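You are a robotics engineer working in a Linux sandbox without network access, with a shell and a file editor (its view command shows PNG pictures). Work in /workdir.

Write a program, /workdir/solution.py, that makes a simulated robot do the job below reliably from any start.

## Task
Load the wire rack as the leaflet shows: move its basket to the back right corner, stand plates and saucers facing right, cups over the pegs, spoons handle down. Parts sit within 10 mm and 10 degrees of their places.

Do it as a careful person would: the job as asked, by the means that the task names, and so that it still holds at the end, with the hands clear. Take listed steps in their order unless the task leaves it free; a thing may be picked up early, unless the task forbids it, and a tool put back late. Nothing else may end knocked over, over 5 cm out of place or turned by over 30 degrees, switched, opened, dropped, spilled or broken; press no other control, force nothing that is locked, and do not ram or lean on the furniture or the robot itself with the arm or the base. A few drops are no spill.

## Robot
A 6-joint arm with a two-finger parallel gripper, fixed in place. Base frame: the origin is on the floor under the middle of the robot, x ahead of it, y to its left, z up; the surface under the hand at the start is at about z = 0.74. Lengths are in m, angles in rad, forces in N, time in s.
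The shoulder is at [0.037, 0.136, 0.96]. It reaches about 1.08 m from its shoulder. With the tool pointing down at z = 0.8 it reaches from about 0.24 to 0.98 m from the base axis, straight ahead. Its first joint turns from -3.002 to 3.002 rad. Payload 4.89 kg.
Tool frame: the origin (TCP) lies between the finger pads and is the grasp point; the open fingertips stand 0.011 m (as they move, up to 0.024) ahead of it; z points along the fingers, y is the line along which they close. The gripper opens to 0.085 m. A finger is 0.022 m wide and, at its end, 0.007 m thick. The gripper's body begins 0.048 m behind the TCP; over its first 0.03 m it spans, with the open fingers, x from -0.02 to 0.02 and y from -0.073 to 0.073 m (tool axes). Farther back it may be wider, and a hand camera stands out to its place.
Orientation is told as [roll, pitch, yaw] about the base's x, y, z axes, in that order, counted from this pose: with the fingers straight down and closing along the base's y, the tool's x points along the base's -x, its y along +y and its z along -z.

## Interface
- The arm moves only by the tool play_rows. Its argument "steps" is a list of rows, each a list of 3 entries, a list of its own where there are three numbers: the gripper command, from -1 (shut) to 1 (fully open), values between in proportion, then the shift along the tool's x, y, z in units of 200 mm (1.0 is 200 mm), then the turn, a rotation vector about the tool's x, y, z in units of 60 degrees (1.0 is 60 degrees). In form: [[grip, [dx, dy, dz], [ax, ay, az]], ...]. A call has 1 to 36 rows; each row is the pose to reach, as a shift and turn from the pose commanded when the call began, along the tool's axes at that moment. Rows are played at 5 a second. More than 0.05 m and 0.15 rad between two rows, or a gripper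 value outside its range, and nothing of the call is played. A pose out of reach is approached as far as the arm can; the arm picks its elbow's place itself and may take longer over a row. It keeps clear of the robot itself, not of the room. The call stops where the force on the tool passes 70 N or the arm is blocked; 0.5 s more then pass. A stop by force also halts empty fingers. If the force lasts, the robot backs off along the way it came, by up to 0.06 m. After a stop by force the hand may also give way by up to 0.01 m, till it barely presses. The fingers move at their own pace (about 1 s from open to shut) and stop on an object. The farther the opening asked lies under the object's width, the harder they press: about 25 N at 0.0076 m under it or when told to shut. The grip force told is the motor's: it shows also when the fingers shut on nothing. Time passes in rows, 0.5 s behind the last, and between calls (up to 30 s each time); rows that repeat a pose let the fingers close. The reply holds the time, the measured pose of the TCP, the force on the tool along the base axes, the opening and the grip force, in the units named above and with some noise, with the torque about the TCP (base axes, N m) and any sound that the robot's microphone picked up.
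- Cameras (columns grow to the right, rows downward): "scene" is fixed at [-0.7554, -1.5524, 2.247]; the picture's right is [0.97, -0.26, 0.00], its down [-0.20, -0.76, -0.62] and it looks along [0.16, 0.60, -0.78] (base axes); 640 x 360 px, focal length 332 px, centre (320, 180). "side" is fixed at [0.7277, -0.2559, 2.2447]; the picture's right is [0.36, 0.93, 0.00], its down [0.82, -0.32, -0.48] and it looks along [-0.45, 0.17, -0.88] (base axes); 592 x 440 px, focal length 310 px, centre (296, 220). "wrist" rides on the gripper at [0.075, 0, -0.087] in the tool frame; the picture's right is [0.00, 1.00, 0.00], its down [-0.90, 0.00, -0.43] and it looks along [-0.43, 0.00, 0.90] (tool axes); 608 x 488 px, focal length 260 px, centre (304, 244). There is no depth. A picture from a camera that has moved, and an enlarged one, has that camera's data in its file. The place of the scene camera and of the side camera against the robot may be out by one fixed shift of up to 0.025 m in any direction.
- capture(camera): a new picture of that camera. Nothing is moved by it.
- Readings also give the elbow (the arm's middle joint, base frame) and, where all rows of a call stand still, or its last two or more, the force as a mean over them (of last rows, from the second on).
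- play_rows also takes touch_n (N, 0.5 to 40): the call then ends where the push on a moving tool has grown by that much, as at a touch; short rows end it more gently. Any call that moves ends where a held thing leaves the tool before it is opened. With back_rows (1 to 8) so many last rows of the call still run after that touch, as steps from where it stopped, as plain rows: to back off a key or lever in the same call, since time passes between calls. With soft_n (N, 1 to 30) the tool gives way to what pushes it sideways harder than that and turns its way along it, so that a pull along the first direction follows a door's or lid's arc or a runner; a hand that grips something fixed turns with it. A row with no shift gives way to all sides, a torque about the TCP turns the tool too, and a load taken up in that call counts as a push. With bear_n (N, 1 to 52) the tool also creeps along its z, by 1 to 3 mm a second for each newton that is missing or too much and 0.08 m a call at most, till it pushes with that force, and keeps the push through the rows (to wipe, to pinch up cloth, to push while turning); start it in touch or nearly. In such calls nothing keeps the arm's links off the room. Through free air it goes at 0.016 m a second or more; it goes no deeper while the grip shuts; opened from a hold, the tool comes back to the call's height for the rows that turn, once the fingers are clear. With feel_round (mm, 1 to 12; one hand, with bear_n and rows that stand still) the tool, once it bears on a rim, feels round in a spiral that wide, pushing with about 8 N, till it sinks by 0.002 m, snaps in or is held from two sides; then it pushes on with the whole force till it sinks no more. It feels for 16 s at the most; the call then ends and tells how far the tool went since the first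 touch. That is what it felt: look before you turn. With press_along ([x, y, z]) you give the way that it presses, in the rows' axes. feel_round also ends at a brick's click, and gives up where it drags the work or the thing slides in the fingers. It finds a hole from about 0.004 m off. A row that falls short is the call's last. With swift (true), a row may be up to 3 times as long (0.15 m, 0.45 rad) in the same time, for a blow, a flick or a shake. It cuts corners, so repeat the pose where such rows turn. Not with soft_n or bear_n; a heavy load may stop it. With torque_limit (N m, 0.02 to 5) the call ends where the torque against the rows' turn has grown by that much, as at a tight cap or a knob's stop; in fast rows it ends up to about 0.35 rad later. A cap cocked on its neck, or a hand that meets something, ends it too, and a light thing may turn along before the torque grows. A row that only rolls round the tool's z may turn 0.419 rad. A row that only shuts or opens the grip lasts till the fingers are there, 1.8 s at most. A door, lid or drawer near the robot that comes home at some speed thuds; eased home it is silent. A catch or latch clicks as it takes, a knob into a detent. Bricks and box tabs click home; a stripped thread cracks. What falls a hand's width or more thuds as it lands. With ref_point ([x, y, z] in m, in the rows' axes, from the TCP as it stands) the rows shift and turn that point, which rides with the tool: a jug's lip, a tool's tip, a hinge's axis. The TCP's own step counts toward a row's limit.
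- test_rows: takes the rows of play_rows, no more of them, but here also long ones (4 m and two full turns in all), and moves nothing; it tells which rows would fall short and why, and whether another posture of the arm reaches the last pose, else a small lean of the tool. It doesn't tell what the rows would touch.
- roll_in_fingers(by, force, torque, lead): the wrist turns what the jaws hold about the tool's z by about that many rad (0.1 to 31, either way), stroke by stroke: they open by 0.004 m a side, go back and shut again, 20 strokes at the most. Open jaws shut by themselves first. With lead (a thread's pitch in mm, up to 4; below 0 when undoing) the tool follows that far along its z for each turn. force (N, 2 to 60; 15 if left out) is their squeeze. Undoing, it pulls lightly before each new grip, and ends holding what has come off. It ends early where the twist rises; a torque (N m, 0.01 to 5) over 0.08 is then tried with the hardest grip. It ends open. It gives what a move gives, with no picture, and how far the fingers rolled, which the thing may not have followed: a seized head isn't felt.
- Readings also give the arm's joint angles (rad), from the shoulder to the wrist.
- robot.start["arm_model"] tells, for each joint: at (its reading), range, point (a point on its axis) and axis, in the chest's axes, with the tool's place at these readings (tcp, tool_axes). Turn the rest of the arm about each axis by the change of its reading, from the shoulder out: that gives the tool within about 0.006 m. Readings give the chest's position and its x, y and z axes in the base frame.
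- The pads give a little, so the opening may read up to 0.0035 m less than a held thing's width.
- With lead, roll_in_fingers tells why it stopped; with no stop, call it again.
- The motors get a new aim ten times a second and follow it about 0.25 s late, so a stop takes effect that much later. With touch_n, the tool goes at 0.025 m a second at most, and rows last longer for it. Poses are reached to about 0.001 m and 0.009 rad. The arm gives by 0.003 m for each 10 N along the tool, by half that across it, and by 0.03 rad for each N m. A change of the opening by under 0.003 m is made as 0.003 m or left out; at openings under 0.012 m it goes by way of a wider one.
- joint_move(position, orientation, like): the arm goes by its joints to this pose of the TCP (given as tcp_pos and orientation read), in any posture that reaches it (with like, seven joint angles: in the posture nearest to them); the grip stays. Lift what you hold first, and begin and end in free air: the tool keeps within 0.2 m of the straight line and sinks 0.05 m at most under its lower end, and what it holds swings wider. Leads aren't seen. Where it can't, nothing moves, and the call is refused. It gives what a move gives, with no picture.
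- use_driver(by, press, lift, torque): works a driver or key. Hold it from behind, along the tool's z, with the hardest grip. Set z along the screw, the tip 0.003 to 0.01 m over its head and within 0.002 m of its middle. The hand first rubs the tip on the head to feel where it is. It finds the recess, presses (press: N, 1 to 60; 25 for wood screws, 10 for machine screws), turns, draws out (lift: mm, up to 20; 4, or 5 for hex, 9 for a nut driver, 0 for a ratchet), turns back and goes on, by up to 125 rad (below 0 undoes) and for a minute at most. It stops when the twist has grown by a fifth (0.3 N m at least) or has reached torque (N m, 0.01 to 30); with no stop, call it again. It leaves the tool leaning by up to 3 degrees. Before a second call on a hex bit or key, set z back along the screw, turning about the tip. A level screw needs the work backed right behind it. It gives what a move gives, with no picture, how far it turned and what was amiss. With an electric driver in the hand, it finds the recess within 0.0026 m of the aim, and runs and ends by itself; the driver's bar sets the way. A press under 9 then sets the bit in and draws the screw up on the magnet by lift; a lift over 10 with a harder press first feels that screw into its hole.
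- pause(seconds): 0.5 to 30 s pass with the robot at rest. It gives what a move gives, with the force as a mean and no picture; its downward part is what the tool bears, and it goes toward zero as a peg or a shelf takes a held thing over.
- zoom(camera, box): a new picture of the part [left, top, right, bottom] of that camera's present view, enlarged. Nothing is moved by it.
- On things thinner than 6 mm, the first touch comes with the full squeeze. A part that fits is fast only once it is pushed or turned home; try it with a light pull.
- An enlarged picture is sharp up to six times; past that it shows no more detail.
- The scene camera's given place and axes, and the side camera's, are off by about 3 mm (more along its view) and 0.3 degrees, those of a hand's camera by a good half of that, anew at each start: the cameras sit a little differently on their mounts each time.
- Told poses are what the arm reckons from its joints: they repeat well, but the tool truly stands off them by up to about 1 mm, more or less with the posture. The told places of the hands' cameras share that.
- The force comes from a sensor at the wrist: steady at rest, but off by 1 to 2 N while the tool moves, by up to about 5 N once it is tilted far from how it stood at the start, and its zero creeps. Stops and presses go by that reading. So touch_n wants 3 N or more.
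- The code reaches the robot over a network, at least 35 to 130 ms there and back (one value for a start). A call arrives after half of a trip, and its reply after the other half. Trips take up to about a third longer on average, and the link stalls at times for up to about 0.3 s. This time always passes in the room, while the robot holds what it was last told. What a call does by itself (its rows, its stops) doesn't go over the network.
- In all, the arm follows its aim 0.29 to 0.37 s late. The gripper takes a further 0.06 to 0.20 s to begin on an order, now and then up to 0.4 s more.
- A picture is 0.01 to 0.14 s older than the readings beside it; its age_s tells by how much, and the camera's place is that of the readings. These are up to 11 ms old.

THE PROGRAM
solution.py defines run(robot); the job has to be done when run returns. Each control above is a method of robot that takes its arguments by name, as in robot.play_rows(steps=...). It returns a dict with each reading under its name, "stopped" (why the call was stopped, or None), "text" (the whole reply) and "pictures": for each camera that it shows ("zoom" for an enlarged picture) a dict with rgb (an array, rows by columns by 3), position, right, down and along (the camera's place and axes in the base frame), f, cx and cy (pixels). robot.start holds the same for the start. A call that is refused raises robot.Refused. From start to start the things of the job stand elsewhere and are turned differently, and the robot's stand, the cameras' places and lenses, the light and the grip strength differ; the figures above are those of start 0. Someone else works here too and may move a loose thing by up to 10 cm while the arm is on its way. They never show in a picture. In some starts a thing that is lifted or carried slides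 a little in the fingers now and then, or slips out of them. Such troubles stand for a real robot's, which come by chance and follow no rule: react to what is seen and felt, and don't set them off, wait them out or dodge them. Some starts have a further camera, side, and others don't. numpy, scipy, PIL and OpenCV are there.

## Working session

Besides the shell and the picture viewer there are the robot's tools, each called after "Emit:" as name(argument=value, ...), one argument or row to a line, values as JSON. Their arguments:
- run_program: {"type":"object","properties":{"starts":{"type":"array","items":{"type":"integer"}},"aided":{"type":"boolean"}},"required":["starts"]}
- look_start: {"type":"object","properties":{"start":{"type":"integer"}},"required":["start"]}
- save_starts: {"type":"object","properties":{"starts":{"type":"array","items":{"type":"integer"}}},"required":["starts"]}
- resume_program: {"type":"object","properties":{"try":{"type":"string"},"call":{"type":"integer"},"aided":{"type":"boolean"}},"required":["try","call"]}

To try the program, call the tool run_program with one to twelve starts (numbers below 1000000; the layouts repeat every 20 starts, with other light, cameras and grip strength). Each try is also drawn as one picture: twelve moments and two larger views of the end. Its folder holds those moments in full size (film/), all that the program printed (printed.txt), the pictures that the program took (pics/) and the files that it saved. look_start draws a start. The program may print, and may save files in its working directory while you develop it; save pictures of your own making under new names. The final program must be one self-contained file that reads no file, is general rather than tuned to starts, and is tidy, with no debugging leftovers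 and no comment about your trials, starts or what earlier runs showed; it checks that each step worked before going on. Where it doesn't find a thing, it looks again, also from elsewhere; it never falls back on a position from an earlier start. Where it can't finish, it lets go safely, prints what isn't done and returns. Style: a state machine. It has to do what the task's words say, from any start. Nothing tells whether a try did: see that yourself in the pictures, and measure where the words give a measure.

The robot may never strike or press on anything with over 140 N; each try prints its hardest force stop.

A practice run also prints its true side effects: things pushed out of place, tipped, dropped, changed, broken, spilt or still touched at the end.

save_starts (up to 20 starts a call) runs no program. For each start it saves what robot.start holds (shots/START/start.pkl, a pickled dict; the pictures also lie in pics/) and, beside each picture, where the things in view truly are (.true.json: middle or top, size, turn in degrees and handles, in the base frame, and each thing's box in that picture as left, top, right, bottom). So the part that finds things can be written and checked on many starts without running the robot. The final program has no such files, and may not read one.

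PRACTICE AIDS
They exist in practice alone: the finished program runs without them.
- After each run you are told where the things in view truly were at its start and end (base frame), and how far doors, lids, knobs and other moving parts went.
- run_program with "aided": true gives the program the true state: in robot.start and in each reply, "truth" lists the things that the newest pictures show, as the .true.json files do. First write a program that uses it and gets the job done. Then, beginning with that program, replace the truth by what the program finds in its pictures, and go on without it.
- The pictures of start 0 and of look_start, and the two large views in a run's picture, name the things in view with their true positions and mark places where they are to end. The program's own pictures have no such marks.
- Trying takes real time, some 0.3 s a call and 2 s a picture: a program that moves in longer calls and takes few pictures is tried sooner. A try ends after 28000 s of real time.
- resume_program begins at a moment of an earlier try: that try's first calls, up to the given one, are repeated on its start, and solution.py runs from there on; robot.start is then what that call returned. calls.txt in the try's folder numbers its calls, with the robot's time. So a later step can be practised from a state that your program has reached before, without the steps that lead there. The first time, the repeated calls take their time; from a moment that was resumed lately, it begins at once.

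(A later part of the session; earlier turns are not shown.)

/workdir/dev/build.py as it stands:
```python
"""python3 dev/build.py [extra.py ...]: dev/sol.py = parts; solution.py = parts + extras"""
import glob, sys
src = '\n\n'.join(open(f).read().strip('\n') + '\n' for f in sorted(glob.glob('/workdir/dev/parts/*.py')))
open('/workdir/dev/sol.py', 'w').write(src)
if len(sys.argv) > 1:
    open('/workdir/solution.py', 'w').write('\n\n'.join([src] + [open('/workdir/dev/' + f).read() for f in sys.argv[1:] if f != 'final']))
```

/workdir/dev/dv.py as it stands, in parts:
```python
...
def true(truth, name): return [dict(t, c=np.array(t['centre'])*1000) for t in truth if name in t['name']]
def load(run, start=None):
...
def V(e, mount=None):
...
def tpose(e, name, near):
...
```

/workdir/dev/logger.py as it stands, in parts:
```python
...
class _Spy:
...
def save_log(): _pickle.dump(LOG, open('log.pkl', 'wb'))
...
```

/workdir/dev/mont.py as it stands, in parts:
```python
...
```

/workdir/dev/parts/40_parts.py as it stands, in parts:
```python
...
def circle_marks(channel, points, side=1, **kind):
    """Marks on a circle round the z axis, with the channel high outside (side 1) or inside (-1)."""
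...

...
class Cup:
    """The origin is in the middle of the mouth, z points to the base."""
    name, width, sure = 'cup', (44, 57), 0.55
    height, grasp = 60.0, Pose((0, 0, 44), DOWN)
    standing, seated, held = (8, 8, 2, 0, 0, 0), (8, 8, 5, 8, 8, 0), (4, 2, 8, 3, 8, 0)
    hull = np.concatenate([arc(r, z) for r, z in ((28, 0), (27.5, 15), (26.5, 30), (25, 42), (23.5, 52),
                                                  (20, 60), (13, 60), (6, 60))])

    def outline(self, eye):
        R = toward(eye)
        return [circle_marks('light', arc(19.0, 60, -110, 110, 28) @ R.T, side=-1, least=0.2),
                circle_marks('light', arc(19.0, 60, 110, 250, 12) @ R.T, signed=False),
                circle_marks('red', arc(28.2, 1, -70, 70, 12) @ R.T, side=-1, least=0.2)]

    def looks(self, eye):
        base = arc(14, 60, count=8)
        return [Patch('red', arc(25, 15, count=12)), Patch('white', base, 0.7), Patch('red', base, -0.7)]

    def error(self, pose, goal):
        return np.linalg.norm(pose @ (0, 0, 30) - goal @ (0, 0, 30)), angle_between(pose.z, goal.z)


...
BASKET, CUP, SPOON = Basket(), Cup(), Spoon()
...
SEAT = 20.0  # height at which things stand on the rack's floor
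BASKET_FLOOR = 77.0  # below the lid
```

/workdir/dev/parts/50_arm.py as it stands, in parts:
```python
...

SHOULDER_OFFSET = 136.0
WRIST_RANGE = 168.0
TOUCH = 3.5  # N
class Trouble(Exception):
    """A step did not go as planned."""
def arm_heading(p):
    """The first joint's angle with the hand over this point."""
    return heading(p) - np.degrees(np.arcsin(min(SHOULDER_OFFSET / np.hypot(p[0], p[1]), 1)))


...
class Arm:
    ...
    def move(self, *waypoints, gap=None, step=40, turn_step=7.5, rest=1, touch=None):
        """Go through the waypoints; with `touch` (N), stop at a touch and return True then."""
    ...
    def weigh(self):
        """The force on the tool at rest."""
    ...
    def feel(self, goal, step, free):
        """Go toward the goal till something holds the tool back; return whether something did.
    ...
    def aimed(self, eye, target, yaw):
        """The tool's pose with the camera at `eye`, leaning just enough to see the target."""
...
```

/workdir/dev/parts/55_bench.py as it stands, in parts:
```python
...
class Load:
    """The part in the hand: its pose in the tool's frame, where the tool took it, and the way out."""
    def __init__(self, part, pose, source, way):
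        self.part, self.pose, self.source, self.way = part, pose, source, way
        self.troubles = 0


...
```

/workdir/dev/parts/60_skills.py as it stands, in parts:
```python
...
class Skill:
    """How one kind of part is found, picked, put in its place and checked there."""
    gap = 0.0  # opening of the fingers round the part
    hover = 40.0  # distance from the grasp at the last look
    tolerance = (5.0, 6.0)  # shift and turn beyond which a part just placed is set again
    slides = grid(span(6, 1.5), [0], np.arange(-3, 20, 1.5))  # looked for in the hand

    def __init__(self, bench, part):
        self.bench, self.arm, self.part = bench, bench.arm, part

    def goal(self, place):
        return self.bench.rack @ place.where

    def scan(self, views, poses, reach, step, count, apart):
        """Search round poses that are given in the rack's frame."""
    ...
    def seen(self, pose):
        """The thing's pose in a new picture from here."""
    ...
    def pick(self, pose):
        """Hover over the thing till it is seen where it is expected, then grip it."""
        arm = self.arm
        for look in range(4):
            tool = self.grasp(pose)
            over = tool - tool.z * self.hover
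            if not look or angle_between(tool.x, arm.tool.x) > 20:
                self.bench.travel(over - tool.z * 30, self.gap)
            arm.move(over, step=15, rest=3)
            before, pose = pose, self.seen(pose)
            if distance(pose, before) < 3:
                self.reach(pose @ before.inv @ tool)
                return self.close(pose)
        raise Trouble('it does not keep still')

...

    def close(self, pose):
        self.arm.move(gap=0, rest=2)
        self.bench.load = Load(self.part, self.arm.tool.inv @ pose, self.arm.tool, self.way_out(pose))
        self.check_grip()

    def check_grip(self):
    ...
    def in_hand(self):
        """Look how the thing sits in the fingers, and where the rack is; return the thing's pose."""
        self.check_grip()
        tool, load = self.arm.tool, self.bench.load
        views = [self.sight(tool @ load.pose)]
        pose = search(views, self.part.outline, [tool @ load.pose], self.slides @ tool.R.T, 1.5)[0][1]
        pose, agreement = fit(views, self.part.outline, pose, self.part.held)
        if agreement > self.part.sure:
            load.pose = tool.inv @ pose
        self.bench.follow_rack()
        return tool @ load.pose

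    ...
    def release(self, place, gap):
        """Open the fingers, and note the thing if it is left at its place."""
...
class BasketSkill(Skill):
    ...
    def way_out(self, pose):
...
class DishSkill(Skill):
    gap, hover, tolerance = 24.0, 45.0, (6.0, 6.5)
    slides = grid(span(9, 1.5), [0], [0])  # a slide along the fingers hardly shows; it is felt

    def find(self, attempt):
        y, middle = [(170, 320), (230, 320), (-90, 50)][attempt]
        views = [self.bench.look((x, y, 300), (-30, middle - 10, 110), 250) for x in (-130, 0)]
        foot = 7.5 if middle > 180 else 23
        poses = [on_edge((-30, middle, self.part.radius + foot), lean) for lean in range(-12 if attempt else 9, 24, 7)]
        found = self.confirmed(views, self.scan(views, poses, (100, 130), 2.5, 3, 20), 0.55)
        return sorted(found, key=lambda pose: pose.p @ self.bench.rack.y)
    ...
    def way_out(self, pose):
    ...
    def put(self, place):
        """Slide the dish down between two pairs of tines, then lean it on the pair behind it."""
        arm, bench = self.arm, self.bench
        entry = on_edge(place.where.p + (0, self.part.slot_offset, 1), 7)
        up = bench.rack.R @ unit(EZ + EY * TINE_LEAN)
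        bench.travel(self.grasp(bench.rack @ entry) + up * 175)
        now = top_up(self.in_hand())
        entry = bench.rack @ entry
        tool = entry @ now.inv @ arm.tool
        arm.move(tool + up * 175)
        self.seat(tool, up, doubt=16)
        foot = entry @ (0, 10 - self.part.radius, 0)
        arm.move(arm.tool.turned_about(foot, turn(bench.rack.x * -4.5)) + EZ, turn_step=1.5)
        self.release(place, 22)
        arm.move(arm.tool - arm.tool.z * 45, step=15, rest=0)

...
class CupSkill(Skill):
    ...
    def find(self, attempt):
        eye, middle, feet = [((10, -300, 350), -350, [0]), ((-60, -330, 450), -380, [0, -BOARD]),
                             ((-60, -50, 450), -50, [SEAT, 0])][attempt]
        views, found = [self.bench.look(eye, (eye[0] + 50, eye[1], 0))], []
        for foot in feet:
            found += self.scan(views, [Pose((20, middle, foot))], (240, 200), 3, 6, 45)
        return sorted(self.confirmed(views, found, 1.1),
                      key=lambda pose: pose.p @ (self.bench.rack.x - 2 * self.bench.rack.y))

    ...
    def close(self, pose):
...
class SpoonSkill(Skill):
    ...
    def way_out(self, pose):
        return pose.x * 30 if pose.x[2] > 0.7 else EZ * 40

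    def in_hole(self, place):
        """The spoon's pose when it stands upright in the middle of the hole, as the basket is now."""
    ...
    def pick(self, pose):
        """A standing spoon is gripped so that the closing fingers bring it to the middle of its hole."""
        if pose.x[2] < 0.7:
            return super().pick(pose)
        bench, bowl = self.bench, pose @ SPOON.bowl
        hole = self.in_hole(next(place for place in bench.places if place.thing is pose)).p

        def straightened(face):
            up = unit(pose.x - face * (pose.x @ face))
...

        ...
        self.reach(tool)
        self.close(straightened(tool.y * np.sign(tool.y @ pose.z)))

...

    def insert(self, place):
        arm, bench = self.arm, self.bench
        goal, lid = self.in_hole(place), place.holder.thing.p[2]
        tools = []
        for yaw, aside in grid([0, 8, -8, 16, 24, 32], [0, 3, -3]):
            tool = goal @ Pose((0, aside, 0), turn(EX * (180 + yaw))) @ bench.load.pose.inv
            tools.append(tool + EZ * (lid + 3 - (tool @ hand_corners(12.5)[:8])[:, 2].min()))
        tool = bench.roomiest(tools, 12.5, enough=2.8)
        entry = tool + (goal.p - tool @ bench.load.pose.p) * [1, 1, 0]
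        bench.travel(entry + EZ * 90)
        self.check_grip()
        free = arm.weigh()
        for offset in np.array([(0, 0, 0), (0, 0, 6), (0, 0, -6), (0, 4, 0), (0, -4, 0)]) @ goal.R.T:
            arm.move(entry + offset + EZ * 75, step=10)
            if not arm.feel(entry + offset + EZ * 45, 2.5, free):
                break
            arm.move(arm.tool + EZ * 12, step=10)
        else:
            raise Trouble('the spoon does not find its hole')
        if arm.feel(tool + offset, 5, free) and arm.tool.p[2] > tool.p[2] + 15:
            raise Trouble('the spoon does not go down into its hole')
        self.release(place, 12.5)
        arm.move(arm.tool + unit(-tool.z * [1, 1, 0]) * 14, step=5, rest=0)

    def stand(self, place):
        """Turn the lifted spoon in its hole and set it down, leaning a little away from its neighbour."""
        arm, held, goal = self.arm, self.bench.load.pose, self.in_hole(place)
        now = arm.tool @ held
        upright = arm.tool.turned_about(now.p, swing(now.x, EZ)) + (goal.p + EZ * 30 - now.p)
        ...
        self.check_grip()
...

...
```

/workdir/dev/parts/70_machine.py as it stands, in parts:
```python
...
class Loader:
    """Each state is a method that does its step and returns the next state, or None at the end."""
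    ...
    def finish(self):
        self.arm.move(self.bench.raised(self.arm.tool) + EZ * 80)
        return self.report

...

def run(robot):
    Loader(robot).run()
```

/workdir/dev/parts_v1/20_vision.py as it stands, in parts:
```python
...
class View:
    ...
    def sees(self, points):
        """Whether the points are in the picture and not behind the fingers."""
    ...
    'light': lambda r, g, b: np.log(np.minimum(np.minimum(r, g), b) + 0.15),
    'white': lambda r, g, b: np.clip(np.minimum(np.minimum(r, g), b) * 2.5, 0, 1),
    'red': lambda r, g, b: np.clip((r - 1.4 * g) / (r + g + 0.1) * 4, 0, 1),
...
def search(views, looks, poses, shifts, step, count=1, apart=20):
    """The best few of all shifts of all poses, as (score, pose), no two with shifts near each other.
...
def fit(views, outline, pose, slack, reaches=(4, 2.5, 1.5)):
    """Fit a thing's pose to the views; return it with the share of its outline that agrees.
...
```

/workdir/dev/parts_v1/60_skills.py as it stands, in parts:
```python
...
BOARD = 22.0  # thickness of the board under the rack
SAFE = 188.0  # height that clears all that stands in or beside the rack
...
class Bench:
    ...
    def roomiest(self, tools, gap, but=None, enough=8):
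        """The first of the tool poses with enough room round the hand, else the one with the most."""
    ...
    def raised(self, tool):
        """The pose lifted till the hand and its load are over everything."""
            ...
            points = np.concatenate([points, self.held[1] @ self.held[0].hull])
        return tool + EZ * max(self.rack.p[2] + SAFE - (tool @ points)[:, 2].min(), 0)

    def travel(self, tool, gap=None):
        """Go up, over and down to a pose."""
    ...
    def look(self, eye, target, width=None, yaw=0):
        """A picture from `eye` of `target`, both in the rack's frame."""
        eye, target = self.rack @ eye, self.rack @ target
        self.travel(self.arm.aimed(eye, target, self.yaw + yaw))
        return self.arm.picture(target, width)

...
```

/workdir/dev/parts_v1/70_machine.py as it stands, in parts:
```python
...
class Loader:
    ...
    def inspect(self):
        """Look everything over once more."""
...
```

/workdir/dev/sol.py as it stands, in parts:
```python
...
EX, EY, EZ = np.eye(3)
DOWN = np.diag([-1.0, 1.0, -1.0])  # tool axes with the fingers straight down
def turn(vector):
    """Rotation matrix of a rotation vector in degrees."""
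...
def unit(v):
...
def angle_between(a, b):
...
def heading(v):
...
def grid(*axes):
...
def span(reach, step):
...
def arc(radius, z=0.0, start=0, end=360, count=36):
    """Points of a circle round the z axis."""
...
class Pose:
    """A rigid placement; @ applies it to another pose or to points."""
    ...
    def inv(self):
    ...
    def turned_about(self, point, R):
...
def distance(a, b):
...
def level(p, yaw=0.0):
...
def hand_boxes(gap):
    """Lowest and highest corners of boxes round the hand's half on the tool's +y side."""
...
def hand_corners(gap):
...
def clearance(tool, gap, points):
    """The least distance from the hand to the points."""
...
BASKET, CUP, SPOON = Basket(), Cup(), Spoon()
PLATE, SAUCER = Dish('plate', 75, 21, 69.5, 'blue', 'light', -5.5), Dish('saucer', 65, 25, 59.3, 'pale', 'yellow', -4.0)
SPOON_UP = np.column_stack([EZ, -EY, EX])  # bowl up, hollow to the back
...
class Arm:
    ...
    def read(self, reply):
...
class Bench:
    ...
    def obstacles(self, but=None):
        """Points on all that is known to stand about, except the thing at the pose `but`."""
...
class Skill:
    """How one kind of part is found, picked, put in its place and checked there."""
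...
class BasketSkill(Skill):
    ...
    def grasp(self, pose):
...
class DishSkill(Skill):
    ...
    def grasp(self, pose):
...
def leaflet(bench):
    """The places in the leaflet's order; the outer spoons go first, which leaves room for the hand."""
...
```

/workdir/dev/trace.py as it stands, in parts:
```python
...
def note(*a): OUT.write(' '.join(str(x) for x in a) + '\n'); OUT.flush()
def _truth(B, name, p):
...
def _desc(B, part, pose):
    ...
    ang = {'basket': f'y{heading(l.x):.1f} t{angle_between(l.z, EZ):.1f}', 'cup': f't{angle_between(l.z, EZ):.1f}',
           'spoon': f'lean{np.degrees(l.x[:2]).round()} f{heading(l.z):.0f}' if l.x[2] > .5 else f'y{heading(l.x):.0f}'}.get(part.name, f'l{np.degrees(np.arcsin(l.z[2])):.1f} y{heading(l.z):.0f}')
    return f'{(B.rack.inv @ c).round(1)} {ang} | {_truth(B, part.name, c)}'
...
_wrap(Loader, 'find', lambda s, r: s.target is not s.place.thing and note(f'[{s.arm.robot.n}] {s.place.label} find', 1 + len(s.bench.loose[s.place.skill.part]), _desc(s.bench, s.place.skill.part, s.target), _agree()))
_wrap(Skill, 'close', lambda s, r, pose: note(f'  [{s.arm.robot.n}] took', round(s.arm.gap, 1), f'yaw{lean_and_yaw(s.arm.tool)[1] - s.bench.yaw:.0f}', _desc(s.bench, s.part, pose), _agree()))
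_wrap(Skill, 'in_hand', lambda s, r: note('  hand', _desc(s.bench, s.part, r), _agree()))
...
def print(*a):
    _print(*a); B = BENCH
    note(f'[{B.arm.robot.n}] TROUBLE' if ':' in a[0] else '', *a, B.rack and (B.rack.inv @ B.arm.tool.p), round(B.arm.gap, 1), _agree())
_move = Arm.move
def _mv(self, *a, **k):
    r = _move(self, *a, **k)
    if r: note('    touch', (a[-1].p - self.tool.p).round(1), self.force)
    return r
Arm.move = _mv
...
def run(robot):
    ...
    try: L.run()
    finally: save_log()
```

```bash
cd /workdir; cat > /tmp/a.py <<'E'
exec(open('/workdir/dev/dv.py').read())
class B(Bench):
    def __init__(s): s.arm=None; s.rack=Pose(); s.loose={}; s.load=None; s.places=[]
b=B(); b.places=leaflet(b)
for p in b.places: p.thing=p.where
neck=Pose((8,0,0)); held=(neck@Pose(R=turn(EY*35)@DOWN)@Pose((0,0,-20))).inv
for k,pl in enumerate(b.places[-4:]):
    for q in b.places[-4:][k:]: q.thing=None
    for q in b.places[-4:][:k]: q.thing=q.where
    goal=pl.where; print(pl.label)
    for yaw in (-16,-8,0,8,16,24):
      out=[]
      for aside in (-3,0,3):
        tool = goal @ Pose((0, aside, 0), turn(EX * (180 + yaw))) @ held.inv
        tool = tool + EZ * (101 + 3 - (tool @ hand_corners(12.5)[:8])[:, 2].min())
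        best=min([(min(clearance(tool+EZ*l,12.5,p.thing@p.skill.part.hull) for l in (0,20)),p.label) for p in b.places if p.thing])
        pts=np.concatenate([p.thing@p.skill.part.hull for p in b.places if p.label==best[1]])
        loc=tool.inv@pts; loc[:,1]=abs(loc[:,1]); bx=hand_boxes(12.5)
        d=np.linalg.norm(np.maximum(np.maximum(bx[:,0]-loc[:,None],loc[:,None]-bx[:,1]),0),axis=-1); i,j=np.unravel_index(d.argmin(),d.shape)
        out.append(f'{best[0]:.1f} {best[1]} box{j} {pts[i].round()}')
      print('  ',yaw,*out,sep=' | ')
print(tool.p)
E
python3 /tmp/a.py
```

```text
spoon 1
   | -16 | 0.0 saucer 2 box8 [ -9.  21. 130.] | 0.0 saucer 2 box8 [ -9.  21. 130.] | 0.0 saucer 2 box8 [ -9.  21. 130.]
   | -8 | 0.0 saucer 3 box8 [-15.  -8. 136.] | 0.0 saucer 3 box8 [-15.  -8. 136.] | 0.0 saucer 3 box8 [-15.  -8. 136.]
   | 0 | 0.0 saucer 3 box8 [-15.  -8. 136.] | 0.0 saucer 3 box8 [-15.  -8. 136.] | 0.0 saucer 3 box8 [-15.  -8. 136.]
   | 8 | 3.0 basket box0 [102. -25. 101.] | 3.1 basket box0 [102. -30. 101.] | 3.0 basket box0 [102. -30. 101.]
   | 16 | 3.0 basket box0 [ 98.  -5. 101.] | 3.0 basket box0 [ 98. -10. 101.] | 3.0 basket box0 [ 98. -10. 101.]
   | 24 | 1.0 basket box4 [ 78. -79. 144.] | 2.0 basket box4 [ 78. -79. 144.] | 1.2 basket box4 [ 78. -91. 144.]
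spoon 4
   | -16 | 3.0 basket box0 [  98. -160.  101.] | 3.0 basket box0 [  98. -160.  101.] | 3.0 basket box0 [  98. -165.  101.]
   | -8 | 3.0 basket box0 [ 102. -140.  101.] | 3.1 basket box0 [ 102. -140.  101.] | 3.0 basket box0 [ 102. -145.  101.]
   | 0 | 3.1 basket box0 [ 102. -160.  101.] | 3.1 basket box0 [ 102. -160.  101.] | 3.1 basket box0 [ 102. -165.  101.]
   | 8 | 3.0 basket box0 [ 102. -155.  101.] | 3.0 basket box0 [ 102. -160.  101.] | 3.1 basket box0 [ 102. -165.  101.]
   | 16 | 3.1 basket box0 [  98. -140.  101.] | 3.0 basket box0 [  98. -140.  101.] | 3.0 basket box0 [  98. -145.  101.]
   | 24 | 3.0 basket box0 [ 106. -160.  101.] | 3.0 basket box0 [  98. -145.  101.] | 3.0 basket box0 [ 106. -165.  101.]
spoon 2
   | -16 | 0.0 saucer 3 box8 [ -9. -10. 130.] | 0.0 saucer 3 box8 [ -9. -10. 130.] | 0.0 saucer 3 box8 [-32.  -6. 147.]
   | -8 | 0.1 basket box2 [ 78. -79. 144.] | 0.0 basket box2 [ 78. -79. 144.] | 0.0 basket box2 [ 78. -79. 144.]
   | 0 | 0.0 basket box2 [ 78. -79. 144.] | 0.0 basket box2 [ 78. -79. 144.] | 0.0 basket box1 [ 78. -79. 134.]
   | 8 | 0.0 basket box2 [ 78. -79. 134.] | 0.0 basket box2 [ 78. -79. 134.] | 0.0 basket box2 [ 78. -91. 134.]
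   | 16 | 0.0 basket box3 [ 78. -91. 144.] | 0.0 basket box2 [ 78. -91. 134.] | 0.0 basket box2 [ 78. -91. 134.]
   | 24 | 0.0 basket box3 [ 78. -91. 134.] | 0.0 basket box2 [ 78. -91. 134.] | 0.0 basket box2 [ 78. -91. 134.]
spoon 3
   | -16 | 0.0 basket box2 [ 78. -91. 134.] | 0.0 basket box2 [ 78. -91. 134.] | 0.0 basket box2 [ 78. -91. 134.]
   | -8 | 0.0 basket box2 [ 78. -91. 134.] | 0.0 basket box2 [ 78. -91. 134.] | 0.0 basket box2 [ 78. -91. 134.]
   | 0 | 0.0 basket box1 [ 78. -91. 134.] | 0.0 basket box2 [ 78. -91. 144.] | 0.0 basket box2 [ 78. -91. 144.]
   | 8 | 0.0 basket box2 [ 78. -91. 144.] | 0.0 basket box2 [ 78. -91. 144.] | 0.1 basket box2 [ 78. -91. 144.]
   | 16 | 0.2 basket box2 [ 78. -91. 144.] | 1.9 basket box2 [ 78. -91. 144.] | 1.4 spoon 4 box1 [ 106. -138.  132.]
   | 24 | 0.8 basket box0 [  98. -105.  101.] | 3.0 basket box0 [ 106. -125.  101.] | 0.5 spoon 4 box1 [ 106. -138.  132.]
[  89.  -122.7  126.9]
```

```bash
cd /workdir; cat > /tmp/a.py <<'E'
exec(open('/workdir/dev/dv.py').read())
class B(Bench):
    def __init__(s): s.arm=None; s.rack=Pose(); s.loose={}; s.load=None; s.places=[]
b=B(); b.places=leaflet(b)
for p in b.places: p.thing=p.where
neck=Pose((8,0,0)); held=(neck@Pose(R=turn(EY*35)@DOWN)@Pose((0,0,-20))).inv
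def leaning(p,s): return p.turned_about(p@SPOON.tip,turn(EX*-4.6*s))
for k,pl in enumerate(b.places[-4:]):
    for q in b.places[-4:][k:]: q.thing=None
    for q in b.places[-4:][:k]: q.thing=leaning(q.where,{'spoon 1':1,'spoon 4':-1,'spoon 2':-1}[q.label])
    goal=pl.where; print(pl.label)
    pts=b.obstacles(); pts=pts[(abs(pts[:,2]-101)>0.1)&(pts[:,2]>60)]
    res=[]
    for yaw,aside,roll,fwd,lift in grid([-16,-8,0,8,16,24],[-2.5,0,2.5],[-8,0,8],[0,-4],[0,4]):
        tool=Pose((104+fwd,goal.p[1]+aside,101),turn(EX*-roll)@SPOON_UP)@Pose((0,0,0),turn(EX*(180+yaw)))@held.inv
        up=(tool@held).x
        tool=tool+up*(101+3+lift-(tool@hand_corners(12.5)[:8])[:,2].min())
        out=unit(-tool.z*[1,1,0])*14
        r=min(clearance(tool+d,12.5,pts) for d in (0*up,up*20,out))
        res.append((round(r,1),yaw,aside,roll,fwd,lift))
    for cond,name in ((lambda r:r[4]==0 and r[5]==0,'plain'),(lambda r:r[5]==0,'fwd'),(lambda r:True,'all')):
        print('  ',name,[tuple(float(x) for x in r) for r in sorted(filter(cond,res),reverse=True)[:4]])
E
python3 /tmp/a.py
```

```text
spoon 1
   plain [(9.3, 16.0, -2.5, 8.0, 0.0, 0.0), (8.0, 16.0, -2.5, 0.0, 0.0, 0.0), (7.5, 16.0, 0.0, 8.0, 0.0, 0.0), (7.4, 16.0, 0.0, 0.0, 0.0, 0.0)]
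   fwd [(11.1, 16.0, -2.5, 0.0, -4.0, 0.0), (10.6, 16.0, 0.0, 0.0, -4.0, 0.0), (10.4, 16.0, 2.5, 0.0, -4.0, 0.0), (9.7, 24.0, -2.5, 8.0, -4.0, 0.0)]
   all [(12.9, 16.0, 0.0, 0.0, -4.0, 4.0), (12.6, 16.0, 2.5, 0.0, -4.0, 4.0), (12.0, 16.0, -2.5, 0.0, -4.0, 4.0), (11.7, 16.0, -2.5, 8.0, 0.0, 4.0)]
spoon 4
   plain [(14.3, 0.0, -2.5, 8.0, 0.0, 0.0), (14.2, 0.0, 0.0, 8.0, 0.0, 0.0), (13.8, 0.0, 2.5, 0.0, 0.0, 0.0), (13.7, 0.0, 2.5, 8.0, 0.0, 0.0)]
   fwd [(14.3, 0.0, -2.5, 8.0, 0.0, 0.0), (14.2, 0.0, 0.0, 8.0, 0.0, 0.0), (13.8, 0.0, 2.5, 0.0, 0.0, 0.0), (13.7, 0.0, 2.5, 8.0, 0.0, 0.0)]
   all [(17.6, 0.0, -2.5, 8.0, 0.0, 4.0), (17.1, 0.0, 2.5, 0.0, 0.0, 4.0), (16.4, 0.0, 0.0, 8.0, 0.0, 4.0), (16.3, -8.0, 0.0, 0.0, 0.0, 4.0)]
spoon 2
   plain [(3.9, -8.0, 0.0, 8.0, 0.0, 0.0), (2.6, -8.0, 2.5, 8.0, 0.0, 0.0), (2.1, -8.0, -2.5, 8.0, 0.0, 0.0), (2.0, 0.0, 2.5, 8.0, 0.0, 0.0)]
   fwd [(3.9, -8.0, 0.0, 8.0, 0.0, 0.0), (3.4, -8.0, 0.0, 8.0, -4.0, 0.0), (3.0, -8.0, -2.5, 8.0, -4.0, 0.0), (2.9, 0.0, 2.5, 8.0, -4.0, 0.0)]
   all [(5.3, 0.0, 2.5, 8.0, -4.0, 4.0), (4.7, -8.0, 2.5, 0.0, -4.0, 4.0), (4.6, 0.0, 0.0, 8.0, -4.0, 4.0), (4.6, -8.0, 0.0, 8.0, 0.0, 4.0)]
spoon 3
   plain [(7.2, 16.0, 0.0, -8.0, 0.0, 0.0), (5.7, 24.0, -2.5, 0.0, 0.0, 0.0), (5.5, 8.0, -2.5, -8.0, 0.0, 0.0), (5.0, 16.0, 2.5, -8.0, 0.0, 0.0)]
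   fwd [(7.2, 16.0, 0.0, -8.0, 0.0, 0.0), (6.6, 16.0, 0.0, -8.0, -4.0, 0.0), (6.4, 8.0, -2.5, -8.0, -4.0, 0.0), (5.7, 24.0, -2.5, 0.0, 0.0, 0.0)]
   all [(7.2, 16.0, 0.0, -8.0, 0.0, 0.0), (6.7, 8.0, -2.5, -8.0, -4.0, 4.0), (6.6, 16.0, 0.0, -8.0, 0.0, 4.0), (6.6, 16.0, 0.0, -8.0, -4.0, 4.0)]
```

```bash
cd /workdir; python3 - <<'E'
def sub(f,a,b):
    p='/workdir/dev/parts/'+f; s=open(p).read(); assert a in s,(f,a); open(p,'w').write(s.replace(a,b))
sub('20_vision.py',"""    'white': lambda""","""    'plain': lambda r, g, b: np.minimum(np.minimum(r, g), b),
    'white': lambda""")
sub('40_parts.py',"circle_marks('light', arc(19.0, 60, -110, 110, 28) @ R.T, side=-1, least=0.2)","circle_marks('plain', arc(19.0, 60, -110, 110, 28) @ R.T, side=-1, least=0.1)")
sub('40_parts.py',"circle_marks('light', arc(19.0, 60, 110, 250, 12) @ R.T, signed=False)","circle_marks('plain', arc(19.0, 60, 110, 250, 12) @ R.T, signed=False, least=0.08)")
E
cat > /tmp/a.py <<'E'
exec(open('/workdir/dev/dv.py').read())
for run,st in ((16,0),(16,11),(14,2),(14,6),(14,15),(14,8)):
  L=load(run,st); out=[]
  for e in L:
    if ('find' in e['tag'] and e.get('place')=='cup 1') or (run==14 and e['tag'].startswith('cup')):
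      v=V(e, L[0].get('final_mount') if run==14 else None)
      for t in true(e['truth'],'cup'):
        pose=Pose(t['c']-EZ*30)
        if not v.sees((pose@(0,0,60))[None])[0]: continue
        p,a=fit([v],CUP.outline,pose+np.array([1.5,-1.5,0]),CUP.standing,(6,4,2.5,1.5))
        q,b=fit([v],CUP.outline,pose+unit(v.camera.p-pose.p)*21,CUP.standing,(6,4,2.5,1.5))
        out.append(f'{(p.p-pose.p).round(1)} {a:.2f}/{b:.2f}')
      break
  print(run,st,*out)
for run,st in ((15,0),(16,0),(16,11)):
  L=load(run,st)
  for e in L:
    if 'sight' in e['tag'] and 'in_hand' in e['tag'] and e['place'][:3]=='cup':
        v=V(e); t=tpose(e,'cup',v.tool.p)
        pose=Pose(t['c']-EZ*30)
        p,a=fit([v],CUP.outline,pose+np.array([1,1,2]),CUP.held)
        nom=v.tool@CUP.grasp.inv
        s=search([v],CUP.outline,[nom],Skill.slides@v.tool.R.T,1.5)[0][1]
        q,b=fit([v],CUP.outline,s,CUP.held)
        print(run,st,(p@(0,0,30)-t['c']).round(1),round(angle_between(p.z,EZ),1),round(a,2),'|',(q@(0,0,30)-t['c']).round(1),round(angle_between(q.z,EZ),1),round(b,2), v.tool.inv@t['c'])
E
python3 /tmp/a.py
```

```text
16 0 [-0.6 -0.3  0.4] 0.85/0.54 [-0.8  0.6  0.2] 0.65/0.52 [-1.1 -0.1  0.2] 0.67/0.54 [-1.4  0.2 -0. ] 0.54/0.52
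16 11 [0.1 1.6 0.4] 0.75/0.60 [0.5 2.4 0.2] 0.58/0.62 [-0.1  2.2  0.2] 0.62/0.54 [0.2 2.4 0. ] 0.62/0.52
14 2 [ 0.4 -0.2  0.5] 0.96/0.48 [0.1 0.6 0.2] 0.62/0.62 [-0.1 -0.2  0.2] 0.69/0.44 [-0.4  0.4  0. ] 0.65/0.42
14 6
14 15 [-0.2 -0.7  0.4] 0.88/0.52 [-0.3  0.4  0.3] 0.69/0.63 [-0.7 -0.2  0.3] 0.73/0.48 [-0.9  0.1  0.1] 0.63/0.48
14 8 [0.4 0.4 0.3] 0.62/0.56 [0.8 2.2 0.2] 0.58/0.75 [-0.5  1.2  0.2] 0.63/0.50 [-0.2  2.3  0.1] 0.63/0.60
15 0 [-0.  -0.2 -1.3] 1.4 0.74 | [-0.3 -0.6 -1.9] 0.4 0.86 [ 1.5  0.2 13.5]
15 0 [-0.2  0.8  0.1] 1.2 0.85 | [ 0.  -0.3 -1.9] 0.2 0.85 [ 0.4  0.2 13.3]
15 0 [0.4 1.  0.2] 0.6 0.82 | [ 0.3  0.3 -1.1] 0.4 0.85 [ 0.4 -0.2 14.1]
15 0 [0.6 0.7 0.3] 1.8 0.68 | [ 0.6 -0.9 -1.8] 1.2 0.8 [ 1.6 -0.1 13.3]
15 0 [-0.2  0.6  0.6] 1.9 0.82 | [ 0.1 -1.1 -2.4] 0.8 0.85 [ 2.   0.4 11.1]
15 0 [ 0.4  0.5 -0.2] 1.4 0.71 | [ 0.2  0.6 -0.8] 0.7 0.76 [ 1.1 -0.5 13.9]
16 0 [ 0.7 -0.3 -0.4] 1.3 0.76 | [ 0.8 -0.1 -1.1] 1.1 0.79 [-0.4  0.2 14.1]
16 0 [-0.1  0.7  1.1] 2.3 0.73 | [-0.9 -0.1 -0. ] 0.3 0.76 [-0.7  0.6 14.3]
16 0 [ 0.3 -0.1 -0.3] 1.4 0.74 | [-0.  -0.7 -0.1] 0.8 0.79 [-1.3 -0.4 14.2]
16 11 [-0.1  1.3  1.8] 1.0 0.72 | [ 0.6  2.3 -0.2] 0.5 0.72 [-0.  -1.  15.5]
16 11 [-0.7  1.1  1.3] 0.4 0.67 | [-2.6  2.6  0.7] 2.5 0.69 [ 1.2  0.  15.3]
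16 11 [-0.2  1.   1.5] 1.4 0.79 | [ 0.6 -2.6 -3.2] 0.8 0.68 [-1.   0.6 14.6]
```

```bash
cd /workdir; cat > /tmp/b.py <<'E'
exec(open('/workdir/dev/dv.py').read())
for run,st in ((16,0),(16,11)):
  L=load(run,st)
  for e in L:
    if 'sight' in e['tag'] and 'in_hand' in e['tag'] and e['place'][:4] in ('plat','sauc'):
        part=PLATE if 'plate' in e['place'] else SAUCER
        v=V(e); t=tpose(e,part.name,v.tool@(0,0,70))
        pose=v.tool@part.grasp.inv
        out=[]
        for dx,dz in ((0,0),(0,8),(0,16),(-5,4),(5,4)):
            p,a=fit([v],part.outline,pose+v.tool.z*dz+v.tool.x*dx,part.held)
            out.append(f'{(p.p-t["c"]).round().astype(int)} {90-np.degrees(np.arcsin(p.z[2])):.0f} {a:.2f}')
        print(e['place'],(v.tool.inv@t['c']-v.tool.inv@pose.p).round(),t['tilt'],'|',*out,sep='  ')
E
python3 /tmp/b.py
```

```text
plate 1  [-0.  0. -0.]  84  |  [-1  0  1] 83 0.88  [-2  1 -8] 82 0.92  [ -1   3 -18] 81 0.83  [ 3  1 -3] 82 0.75  [-5  1 -4] 83 0.83
plate 2  [1. 1. 0.]  84  |  [-1  1  3] 83 0.95  [-1  2 -6] 82 0.92  [ -1   3 -16] 82 0.90  [ 4  1 -1] 82 0.77  [-3  1 -2] 83 0.90
plate 3  [0. 1. 0.]  84  |  [-1  0  3] 83 0.84  [-2  1 -7] 82 0.93  [ -2   3 -16] 82 0.77  [ 4  1 -2] 83 0.73  [-3  1 -2] 83 0.82
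saucer 1  [-1.  2. -1.]  85  |  [ 0 -1  1] 85 0.98  [ 1  1 -8] 84 0.93  [  2   2 -18] 83 0.88  [ 1  0 -4] 84 0.96  [-7  0 -3] 85 0.67
saucer 2  [-1.  2. -0.]  85  |  [-2 -1  1] 85 0.96  [-2  1 -9] 84 0.88  [ -1   2 -18] 83 0.76  [ 1  1 -2] 83 0.86  [-4  0 -4] 84 0.74
saucer 3  [-1.  2. -1.]  85  |  [-2  0  2] 85 0.88  [-1  1 -8] 85 0.91  [  0   4 -16] 83 0.73  [ 2  1 -1] 84 0.72  [-6  0 -4] 85 0.59
plate 1  [-2.  1.  1.]  84  |  [-1  1  4] 83 0.86  [-1  1 -5] 83 0.88  [ -1   2 -15] 82 0.83  [-1  1 -1] 83 0.89  [-5  1 -1] 83 0.71
plate 2  [0. 1. 1.]  84  |  [-1  0  4] 83 0.61  [-2  2 -5] 82 0.90  [ -2   3 -14] 82 0.88  [4 2 0] 83 0.71  [-3  1  0] 83 0.88
plate 3  [-0.  1.  8.]  84  |  [ 1 -3  7] 82 0.47  [0 1 3] 84 0.91  [ 0  2 -6] 83 0.88  [ 2 -1  5] 85 0.89  [-7 -1  5] 86 0.75
saucer 1  [-1. -0. 16.]  84  |  [-1 -3 18] 83 0.61  [-1 -1 11] 84 0.96  [0 1 1] 83 0.98  [ 3 -2 13] 83 0.44  [-8 -2 13] 83 0.48
saucer 2  [-0.  1.  4.]  85  |  [-1 -2  6] 82 0.44  [-2  1 -1] 83 0.50  [  0   3 -11] 84 0.72  [ 4 -1  1] 83 0.38  [-5 -2 -1] 82 0.50
saucer 3  [-1.  2.  1.]  85  |  [-2 -1  2] 83 0.49  [-1  1 -6] 85 0.84  [  0   3 -15] 84 0.83  [4 2 2] 84 0.70  [-4  0 -1] 83 0.51
```

```bash
cd /workdir; python3 - <<'E'
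def sub(f,a,b):
    p='/workdir/dev/parts/'+f; s=open(p).read(); assert a in s,(f,a); open(p,'w').write(s.replace(a,b))
# reach
sub('50_arm.py','''SHOULDER_OFFSET = 136.0
''','''SHOULDER = np.array([60.0, 0.0, 960.0])  # on the first joint's axis
SIDE_OFFSET, WRIST_LINK, HAND_LENGTH = 134.0, 100.0, 242.0
MOST_STRETCH = 800.0
''')
sub('50_arm.py','''    return heading(p) - np.degrees(np.arcsin(min(SHOULDER_OFFSET / np.hypot(p[0], p[1]), 1)))
''','''    p = p - SHOULDER
    return heading(p) - np.degrees(np.arcsin(min(SIDE_OFFSET / np.hypot(p[0], p[1]), 1)))


def within_reach(tool):
    """The pose, drawn toward the base if the arm would have to stretch too far for it."""
    wrist = tool.p - tool.z * HAND_LENGTH
    plane = turn(EZ * arm_heading(wrist))
    link = unit(np.cross(tool.z, plane[:, 1]))
    out, _, up = (wrist - link * np.sign(link @ plane[:, 0]) * WRIST_LINK - SHOULDER) @ plane
    return tool - plane[:, 0] * max(out - np.sqrt(max(MOST_STRETCH ** 2 - up ** 2, 0)), 0)
''')
sub('55_bench.py','''        return tool + EZ * max(self.rack.p[2] + SAFE - (tool @ points)[:, 2].min(), 0)
''','''        return within_reach(tool + EZ * max(self.rack.p[2] + SAFE - (tool @ points)[:, 2].min(), 0))
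''')
sub('55_bench.py','''self.travel(self.arm.aimed(eye, target, self.yaw + yaw))''','''self.travel(within_reach(self.arm.aimed(eye, target, self.yaw + yaw)))''')
sub('55_bench.py','''        self.part, self.pose, self.source, self.way = part, pose, source, way
        self.troubles = 0''','''        self.part, self.pose, self.source, self.way = part, pose, source, way
        self.as_gripped, self.troubles = pose, 0''')
sub('70_machine.py',"self.arm.move(self.bench.raised(self.arm.tool) + EZ * 80)","self.arm.move(self.bench.raised(self.arm.tool + EZ * 80))")
# in hand
sub('60_skills.py',"slides = grid(span(6, 1.5), [0], np.arange(-3, 20, 1.5))","slides = grid(span(6, 1.5), span(1.5, 1.5), np.arange(-3, 20, 1.5))")
sub('60_skills.py',"slides = grid(span(9, 1.5), [0], [0])  # a slide along the fingers hardly shows; it is felt","slides = np.array([(0, 0, 7.0)])  # how far a dish slid along the fingers hardly shows, but is felt")
sub('60_skills.py',"[tool @ load.pose], self.slides","[tool @ load.as_gripped], self.slides")
sub('60_skills.py',"pose, agreement = fit(views, self.part.outline, pose, self.part.held)","pose, agreement = fit(views, self.part.outline, pose, self.part.held, (4, 3, 2, 1.5))")
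sub('60_skills.py',"doubt=16","doubt=14")
# way out
sub('60_skills.py',"return self.close(pose)\n","return self.close(pose, self.way_out(pose))\n")
sub('60_skills.py','''    def close(self, pose):
        self.arm.move(gap=0, rest=2)
        self.bench.load = Load(self.part, self.arm.tool.inv @ pose, self.arm.tool, self.way_out(pose))''','''    def close(self, pose, way):
        self.arm.move(gap=0, rest=2)
        self.bench.load = Load(self.part, self.arm.tool.inv @ pose, self.arm.tool, way)''')
sub('60_skills.py','''    def close(self, pose):
        now = self.seen(pose)
        if distance(now, pose) > 5:
            raise Trouble('it has moved between the fingers')
        super().close(now)''','''    def close(self, pose, way):
        now, tool = self.seen(pose), self.arm.tool
        if distance(now, pose) > 5:
            raise Trouble('it has moved between the fingers')
        super().close(Pose(now.p - tool.y * ((now.p - tool.p) @ tool.y), tool.R @ DOWN), way)''')
sub('40_parts.py',"(8, 8, 5, 8, 8, 0), (4, 2, 8, 3, 8, 0)","(8, 8, 5, 8, 8, 0), (4, 1.5, 8, 0.7, 5, 0)")
sub('40_parts.py',"'cup', (44, 57), 0.55","'cup', (44, 57), 0.45")
sub('60_skills.py','''        eye, middle, feet = [((10, -300, 350), -350, [0]), ((-60, -330, 450), -380, [0, -BOARD]),
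                             ((-60, -50, 450), -50, [SEAT, 0])][attempt]
        views, found = [self.bench.look(eye, (eye[0] + 50, eye[1], 0))], []
        for foot in feet:
            found += self.scan(views, [Pose((20, middle, foot))], (240, 200), 3, 6, 45)
''','''        y, height, feet = [(-310, 350, [0]), (-360, 440, [0, -BOARD]), (-40, 440, [SEAT, 0])][attempt]
        views, found = [self.bench.look((x, y + aside, height), (50, y, 0)) for x, aside in ((20, 40), (-30, -40))], []
        for foot in feet:
            found += self.scan(views, [Pose((20, y - 30, foot))], (240, 200), 3, 6, 45)
''')
sub('60_skills.py',"return pose.x * 30 if pose.x[2] > 0.7 else EZ * 40","return EZ * 40")
sub('60_skills.py','''        self.close(straightened(tool.y * np.sign(tool.y @ pose.z)))''','''        pose = straightened(tool.y * np.sign(tool.y @ pose.z))
        self.close(pose, (hole - pose @ (-20, 0, 0)) * [1, 1, 0] + EZ * 30)''')
s=open('/workdir/dev/parts/60_skills.py').read()
a=s.index("    def insert(self, place):"); b=s.index("    def stand(self, place):")
s=s[:a]+'''    def insert(self, place):
        """Let the spoon down along itself, turned and tilted so that the hand clears what stands about."""
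        arm, bench, held = self.arm, self.bench, self.bench.load.pose
        hole = self.in_hole(place) @ Pose(SPOON.tip + EX * BASKET_FLOOR)
        outward = np.sign((place.holder.thing.p - hole.p) @ hole.y) * -1
        tools = []
        for lift, tilt, yaw in grid([4, 8], [0, 8], [0, 8, -8, 16, 24]):
            spoon = hole @ level((0, 0, 0), tilt * outward) @ Pose(R=turn(EX * (180 + yaw)))
            lowest = (spoon @ held.inv @ hand_corners(12.5)[:8])[:, 2].min()
            tools.append(spoon @ held.inv + spoon.x * (hole.p[2] + lift - lowest))
        tool = bench.roomiest(tools, 12.5, enough=3.5)
        up = (tool @ held).x
        bench.travel(tool + up * 85)
        self.check_grip()
        free = arm.weigh()
        for offset in np.array([(0, 0, 0), (0, 0, 6), (0, 0, -6), (0, 4, 0), (0, -4, 0)]) @ hole.R.T:
            arm.move(tool + offset + up * 72, step=10)
            if not arm.feel(tool + offset + up * 42, 2.5, free):
                break
            arm.move(arm.tool + up * 12, step=10)
        else:
            raise Trouble('the spoon does not find its hole')
        if arm.feel(tool + offset, 5, free) and arm.tool.p[2] > tool.p[2] + 15:
            raise Trouble('the spoon does not go down into its hole')
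        self.release(place, 12.5)
        arm.move(arm.tool + unit(-tool.z * [1, 1, 0]) * 14, step=5, rest=0)

'''+s[b:]
s=s.replace("np.sign((place.holder.thing.p - hole.p) @ hole.y) * -1","np.sign((hole.p - place.holder.thing.p) @ hole.y)")
open('/workdir/dev/parts/60_skills.py','w').write(s)
s=open('/workdir/dev/trace.py').read()
s=s.replace("lambda s, r, pose: note(f'  [{s.arm.robot.n}] took'","lambda s, r, pose, way: note(f'  [{s.arm.robot.n}] took'").replace("np.arcsin(l.z[2])","np.arcsin(np.clip(l.z[2], -1, 1))")
s=s.replace('''    r = _move(self, *a, **k)
''','''    B = BENCH
    if B.rack: WAY.extend((LOADER.place and LOADER.place.label, (B.rack.inv @ w).p, (B.rack.inv @ w).R) for w in a)
    r = _move(self, *a, **k)
    if VERBOSE and LOADER.place and 'spoon' in LOADER.place.label and (B.rack.inv @ self.tool.p)[2] < 215 and (B.rack.inv @ self.tool.p)[0] > 50:
        import inspect
        note(f'      [{self.robot.n}]', inspect.stack()[1].function, (B.rack.inv @ self.tool.p), round(self.gap, 1), self.force, 'B', _truth(B, 'basket', self.tool.p), 'S', _truth(B, 'spoon', self.tool.p))
''')
s=s.replace("def run(robot):","WAY = []; VERBOSE = False\ndef run(robot):").replace("finally: save_log()","finally: save_log(); _pickle.dump(WAY, open('way.pkl', 'wb'))")
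open('/workdir/dev/trace.py','w').write(s)
E
cat > dev/resume.py <<'E'
# resume helper: RESUME = dict(rack=(p, yaw), mount=[...], done=[labels], standing={label: facing})
def run(robot):
    global BENCH, LOADER, VERBOSE
    VERBOSE = RESUME.get('verbose', True)
    spy = _Spy(robot); spy.start = spy.capture(camera='wrist')
    L = LOADER = Loader(spy); B = BENCH = L.bench
    B.rack = level(*RESUME['rack']); L.arm.mount = np.array(RESUME['mount']); L.arm.opening = L.arm.gap
    for p in L.places:
        if any(p.label.startswith(d) for d in RESUME['done']):
            p.thing = p.left = B.rack @ p.where; p.good = True
    if RESUME.get('quick', True):
        _ex = Loader.examine
        Loader.examine = lambda s, p: None if p.good and p.label[:2] in ('pl', 'sa', 'cu') else _ex(s, p)
    L.survey = lambda: L.choose
    try: L.run()
    finally: save_log(); _pickle.dump(WAY, open('way.pkl', 'wb'))
E
cat > dev/r.py <<'E'
RESUME = dict(rack=((637.6, 236.4, 763.2), 0.13), mount=[0.7, 0.1, 3.4, 0.1, 0, 0], done=['basket', 'plate', 'saucer', 'cup 1', 'cup 2', 'cup 3'])
E
python3 dev/build.py logger.py trace.py resume.py r.py; python3 -c "import solution"; sed -n '315,319p' runs/016_start11/calls.txt
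```

```text
315 497.4 s zoom
316 499.2 s play_rows
317 499.3 s zoom
318 501.5 s play_rows
319 501.6 s capture
```

Emit:
resume_program(
  try="runs/016_start11",
  call=317,
  aided=true,
)

```text
start 11: the program crashed; ended at 499 s after 1 calls; force stops 0; side effects: none; picture: runs/017_start11/film.png
truly, at the start (base frame, m): slotted basket middle [0.58, 0.292, 0.844], turned -90.0 degrees; tea plate middle [0.608, 0.496, 0.845], turned -90.0 degrees; tea plate middle [0.608, 0.634, 0.845], turned -90.0 degrees; tea plate middle [0.608, 0.531, 0.845], turned -90.0 degrees; small saucer middle [0.608, 0.459, 0.835], turned -90.0 degrees; small saucer middle [0.608, 0.597, 0.835], turned -90.0 degrees; small saucer middle [0.608, 0.562, 0.835], turned -90.0 degrees; demitasse cup middle [0.668, -0.03, 0.792], turned -90.0 degrees; coffee spoon middle [0.552, -0.002, 0.773], turned 0.0 degrees; demitasse cup middle [0.668, -0.13, 0.792], turned -90.0 degrees; coffee spoon middle [0.552, -0.055, 0.773], turned 0.0 degrees; demitasse cup middle [0.756, -0.03, 0.792], turned -90.0 degrees; coffee spoon middle [0.552, -0.108, 0.773], turned 0.0 degrees; demitasse cup middle [0.756, -0.13, 0.792], turned -90.0 degrees; coffee spoon middle [0.552, -0.161, 0.773], turned 0.0 degrees; small wire rack middle [0.635, 0.235, 0.814], turned -90.0 degrees
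truly, at the end (base frame, m): slotted basket middle [0.742, 0.15, 0.844], turned -90.0 degrees; tea plate middle [0.58, 0.381, 0.86], turned -89.0 degrees; tea plate middle [0.58, 0.319, 0.859], turned -79.0 degrees; tea plate middle [0.58, 0.35, 0.86], turned -81.0 degrees; small saucer middle [0.58, 0.285, 0.848], turned -92.0 degrees; small saucer middle [0.58, 0.223, 0.848], turned -114.0 degrees; small saucer middle [0.58, 0.254, 0.848], turned -99.0 degrees; demitasse cup middle [0.721, 0.36, 0.812], turned 0.0 degrees; coffee spoon middle [0.552, -0.002, 0.773], turned 0.0 degrees; demitasse cup middle [0.726, 0.269, 0.812], turned 46.0 degrees; coffee spoon middle [0.552, -0.055, 0.773], turned 0.0 degrees; demitasse cup middle [0.756, -0.03, 0.792], turned -90.0 degrees; coffee spoon middle [0.552, -0.108, 0.773], turned 0.0 degrees; demitasse cup middle [0.642, 0.111, 0.812], turned -149.0 degrees; coffee spoon middle [0.552, -0.161, 0.773], turned 0.0 degrees; small wire rack middle [0.635, 0.235, 0.814], turned -90.0 degrees
Traceback (most recent call last):
  File "solution.py", line 1418, in run
    L = LOADER = Loader(spy); B = BENCH = L.bench
                 ~~~~~~^^^^^
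  File "solution.py", line 1207, in __init__
    self.bench = Bench(robot)
                 ~~~~~^^^^^^^
  File "solution.py", line 742, in __init__
    self.arm = Arm(robot)
               ~~~^^^^^^^
  File "solution.py", line 620, in __init__
    self.read(robot.start)
    ~~~~~~~~~^^^^^^^^^^^^^
  File "solution.py", line 625, in read
    self.tool = Pose(np.array(reply['tcp_pos']) * 1000,
                              ~~~~~^^^^^^^^^^^
KeyError: 'tcp_pos'
```

```bash
cd /workdir; sed -i "s/spy.start = spy.capture(camera='wrist')/spy.start = dict(spy.pause(seconds=0.5), pictures=spy.capture(camera='wrist')['pictures'])/" dev/resume.py; python3 dev/build.py logger.py trace.py resume.py r.py
```

```text
(no output)
```

Emit:
resume_program(
  try="runs/016_start11",
  call=317,
  aided=true,
)

```text
start 11: the program ran to its end; ended at 1529 s after 647 calls; force stops 0; side effects: none; picture: runs/018_start11/film.png
truly, at the start (base frame, m): slotted basket middle [0.58, 0.292, 0.844], turned -90.0 degrees; tea plate middle [0.608, 0.496, 0.845], turned -90.0 degrees; tea plate middle [0.608, 0.634, 0.845], turned -90.0 degrees; tea plate middle [0.608, 0.531, 0.845], turned -90.0 degrees; small saucer middle [0.608, 0.459, 0.835], turned -90.0 degrees; small saucer middle [0.608, 0.597, 0.835], turned -90.0 degrees; small saucer middle [0.608, 0.562, 0.835], turned -90.0 degrees; demitasse cup middle [0.668, -0.03, 0.792], turned -90.0 degrees; coffee spoon middle [0.552, -0.002, 0.773], turned 0.0 degrees; demitasse cup middle [0.668, -0.13, 0.792], turned -90.0 degrees; coffee spoon middle [0.552, -0.055, 0.773], turned 0.0 degrees; demitasse cup middle [0.756, -0.03, 0.792], turned -90.0 degrees; coffee spoon middle [0.552, -0.108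, 0.773], turned 0.0 degrees; demitasse cup middle [0.756, -0.13, 0.792], turned -90.0 degrees; coffee spoon middle [0.552, -0.161, 0.773], turned 0.0 degrees; small wire rack middle [0.635, 0.235, 0.814], turned -90.0 degrees
truly, at the end (base frame, m): slotted basket middle [0.743, 0.151, 0.844], turned -90.0 degrees; tea plate middle [0.58, 0.381, 0.86], turned -89.0 degrees; tea plate middle [0.58, 0.319, 0.859], turned -79.0 degrees; tea plate middle [0.58, 0.35, 0.86], turned -81.0 degrees; small saucer middle [0.58, 0.285, 0.848], turned -92.0 degrees; small saucer middle [0.58, 0.223, 0.848], turned -115.0 degrees; small saucer middle [0.58, 0.254, 0.848], turned -99.0 degrees; demitasse cup middle [0.721, 0.36, 0.812], turned 0.0 degrees; coffee spoon middle [0.742, 0.127, 0.852], turned 94.0 degrees; demitasse cup middle [0.726, 0.269, 0.812], turned 46.0 degrees; coffee spoon middle [0.734, 0.174, 0.852], turned -146.0 degrees; demitasse cup middle [0.552, 0.107, 0.812], turned 0.0 degrees; coffee spoon middle [0.742, 0.082, 0.852], turned -180.0 degrees; demitasse cup middle [0.642, 0.111, 0.812], turned -149.0 degrees; coffee spoon middle [0.741, 0.222, 0.852], turned 101.0 degrees; small wire rack middle [0.635, 0.235, 0.814], turned -90.0 degrees
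cup 4: nothing took the thing up where it should rest
cup 4: nothing took the thing up where it should rest
The rack is loaded.
```

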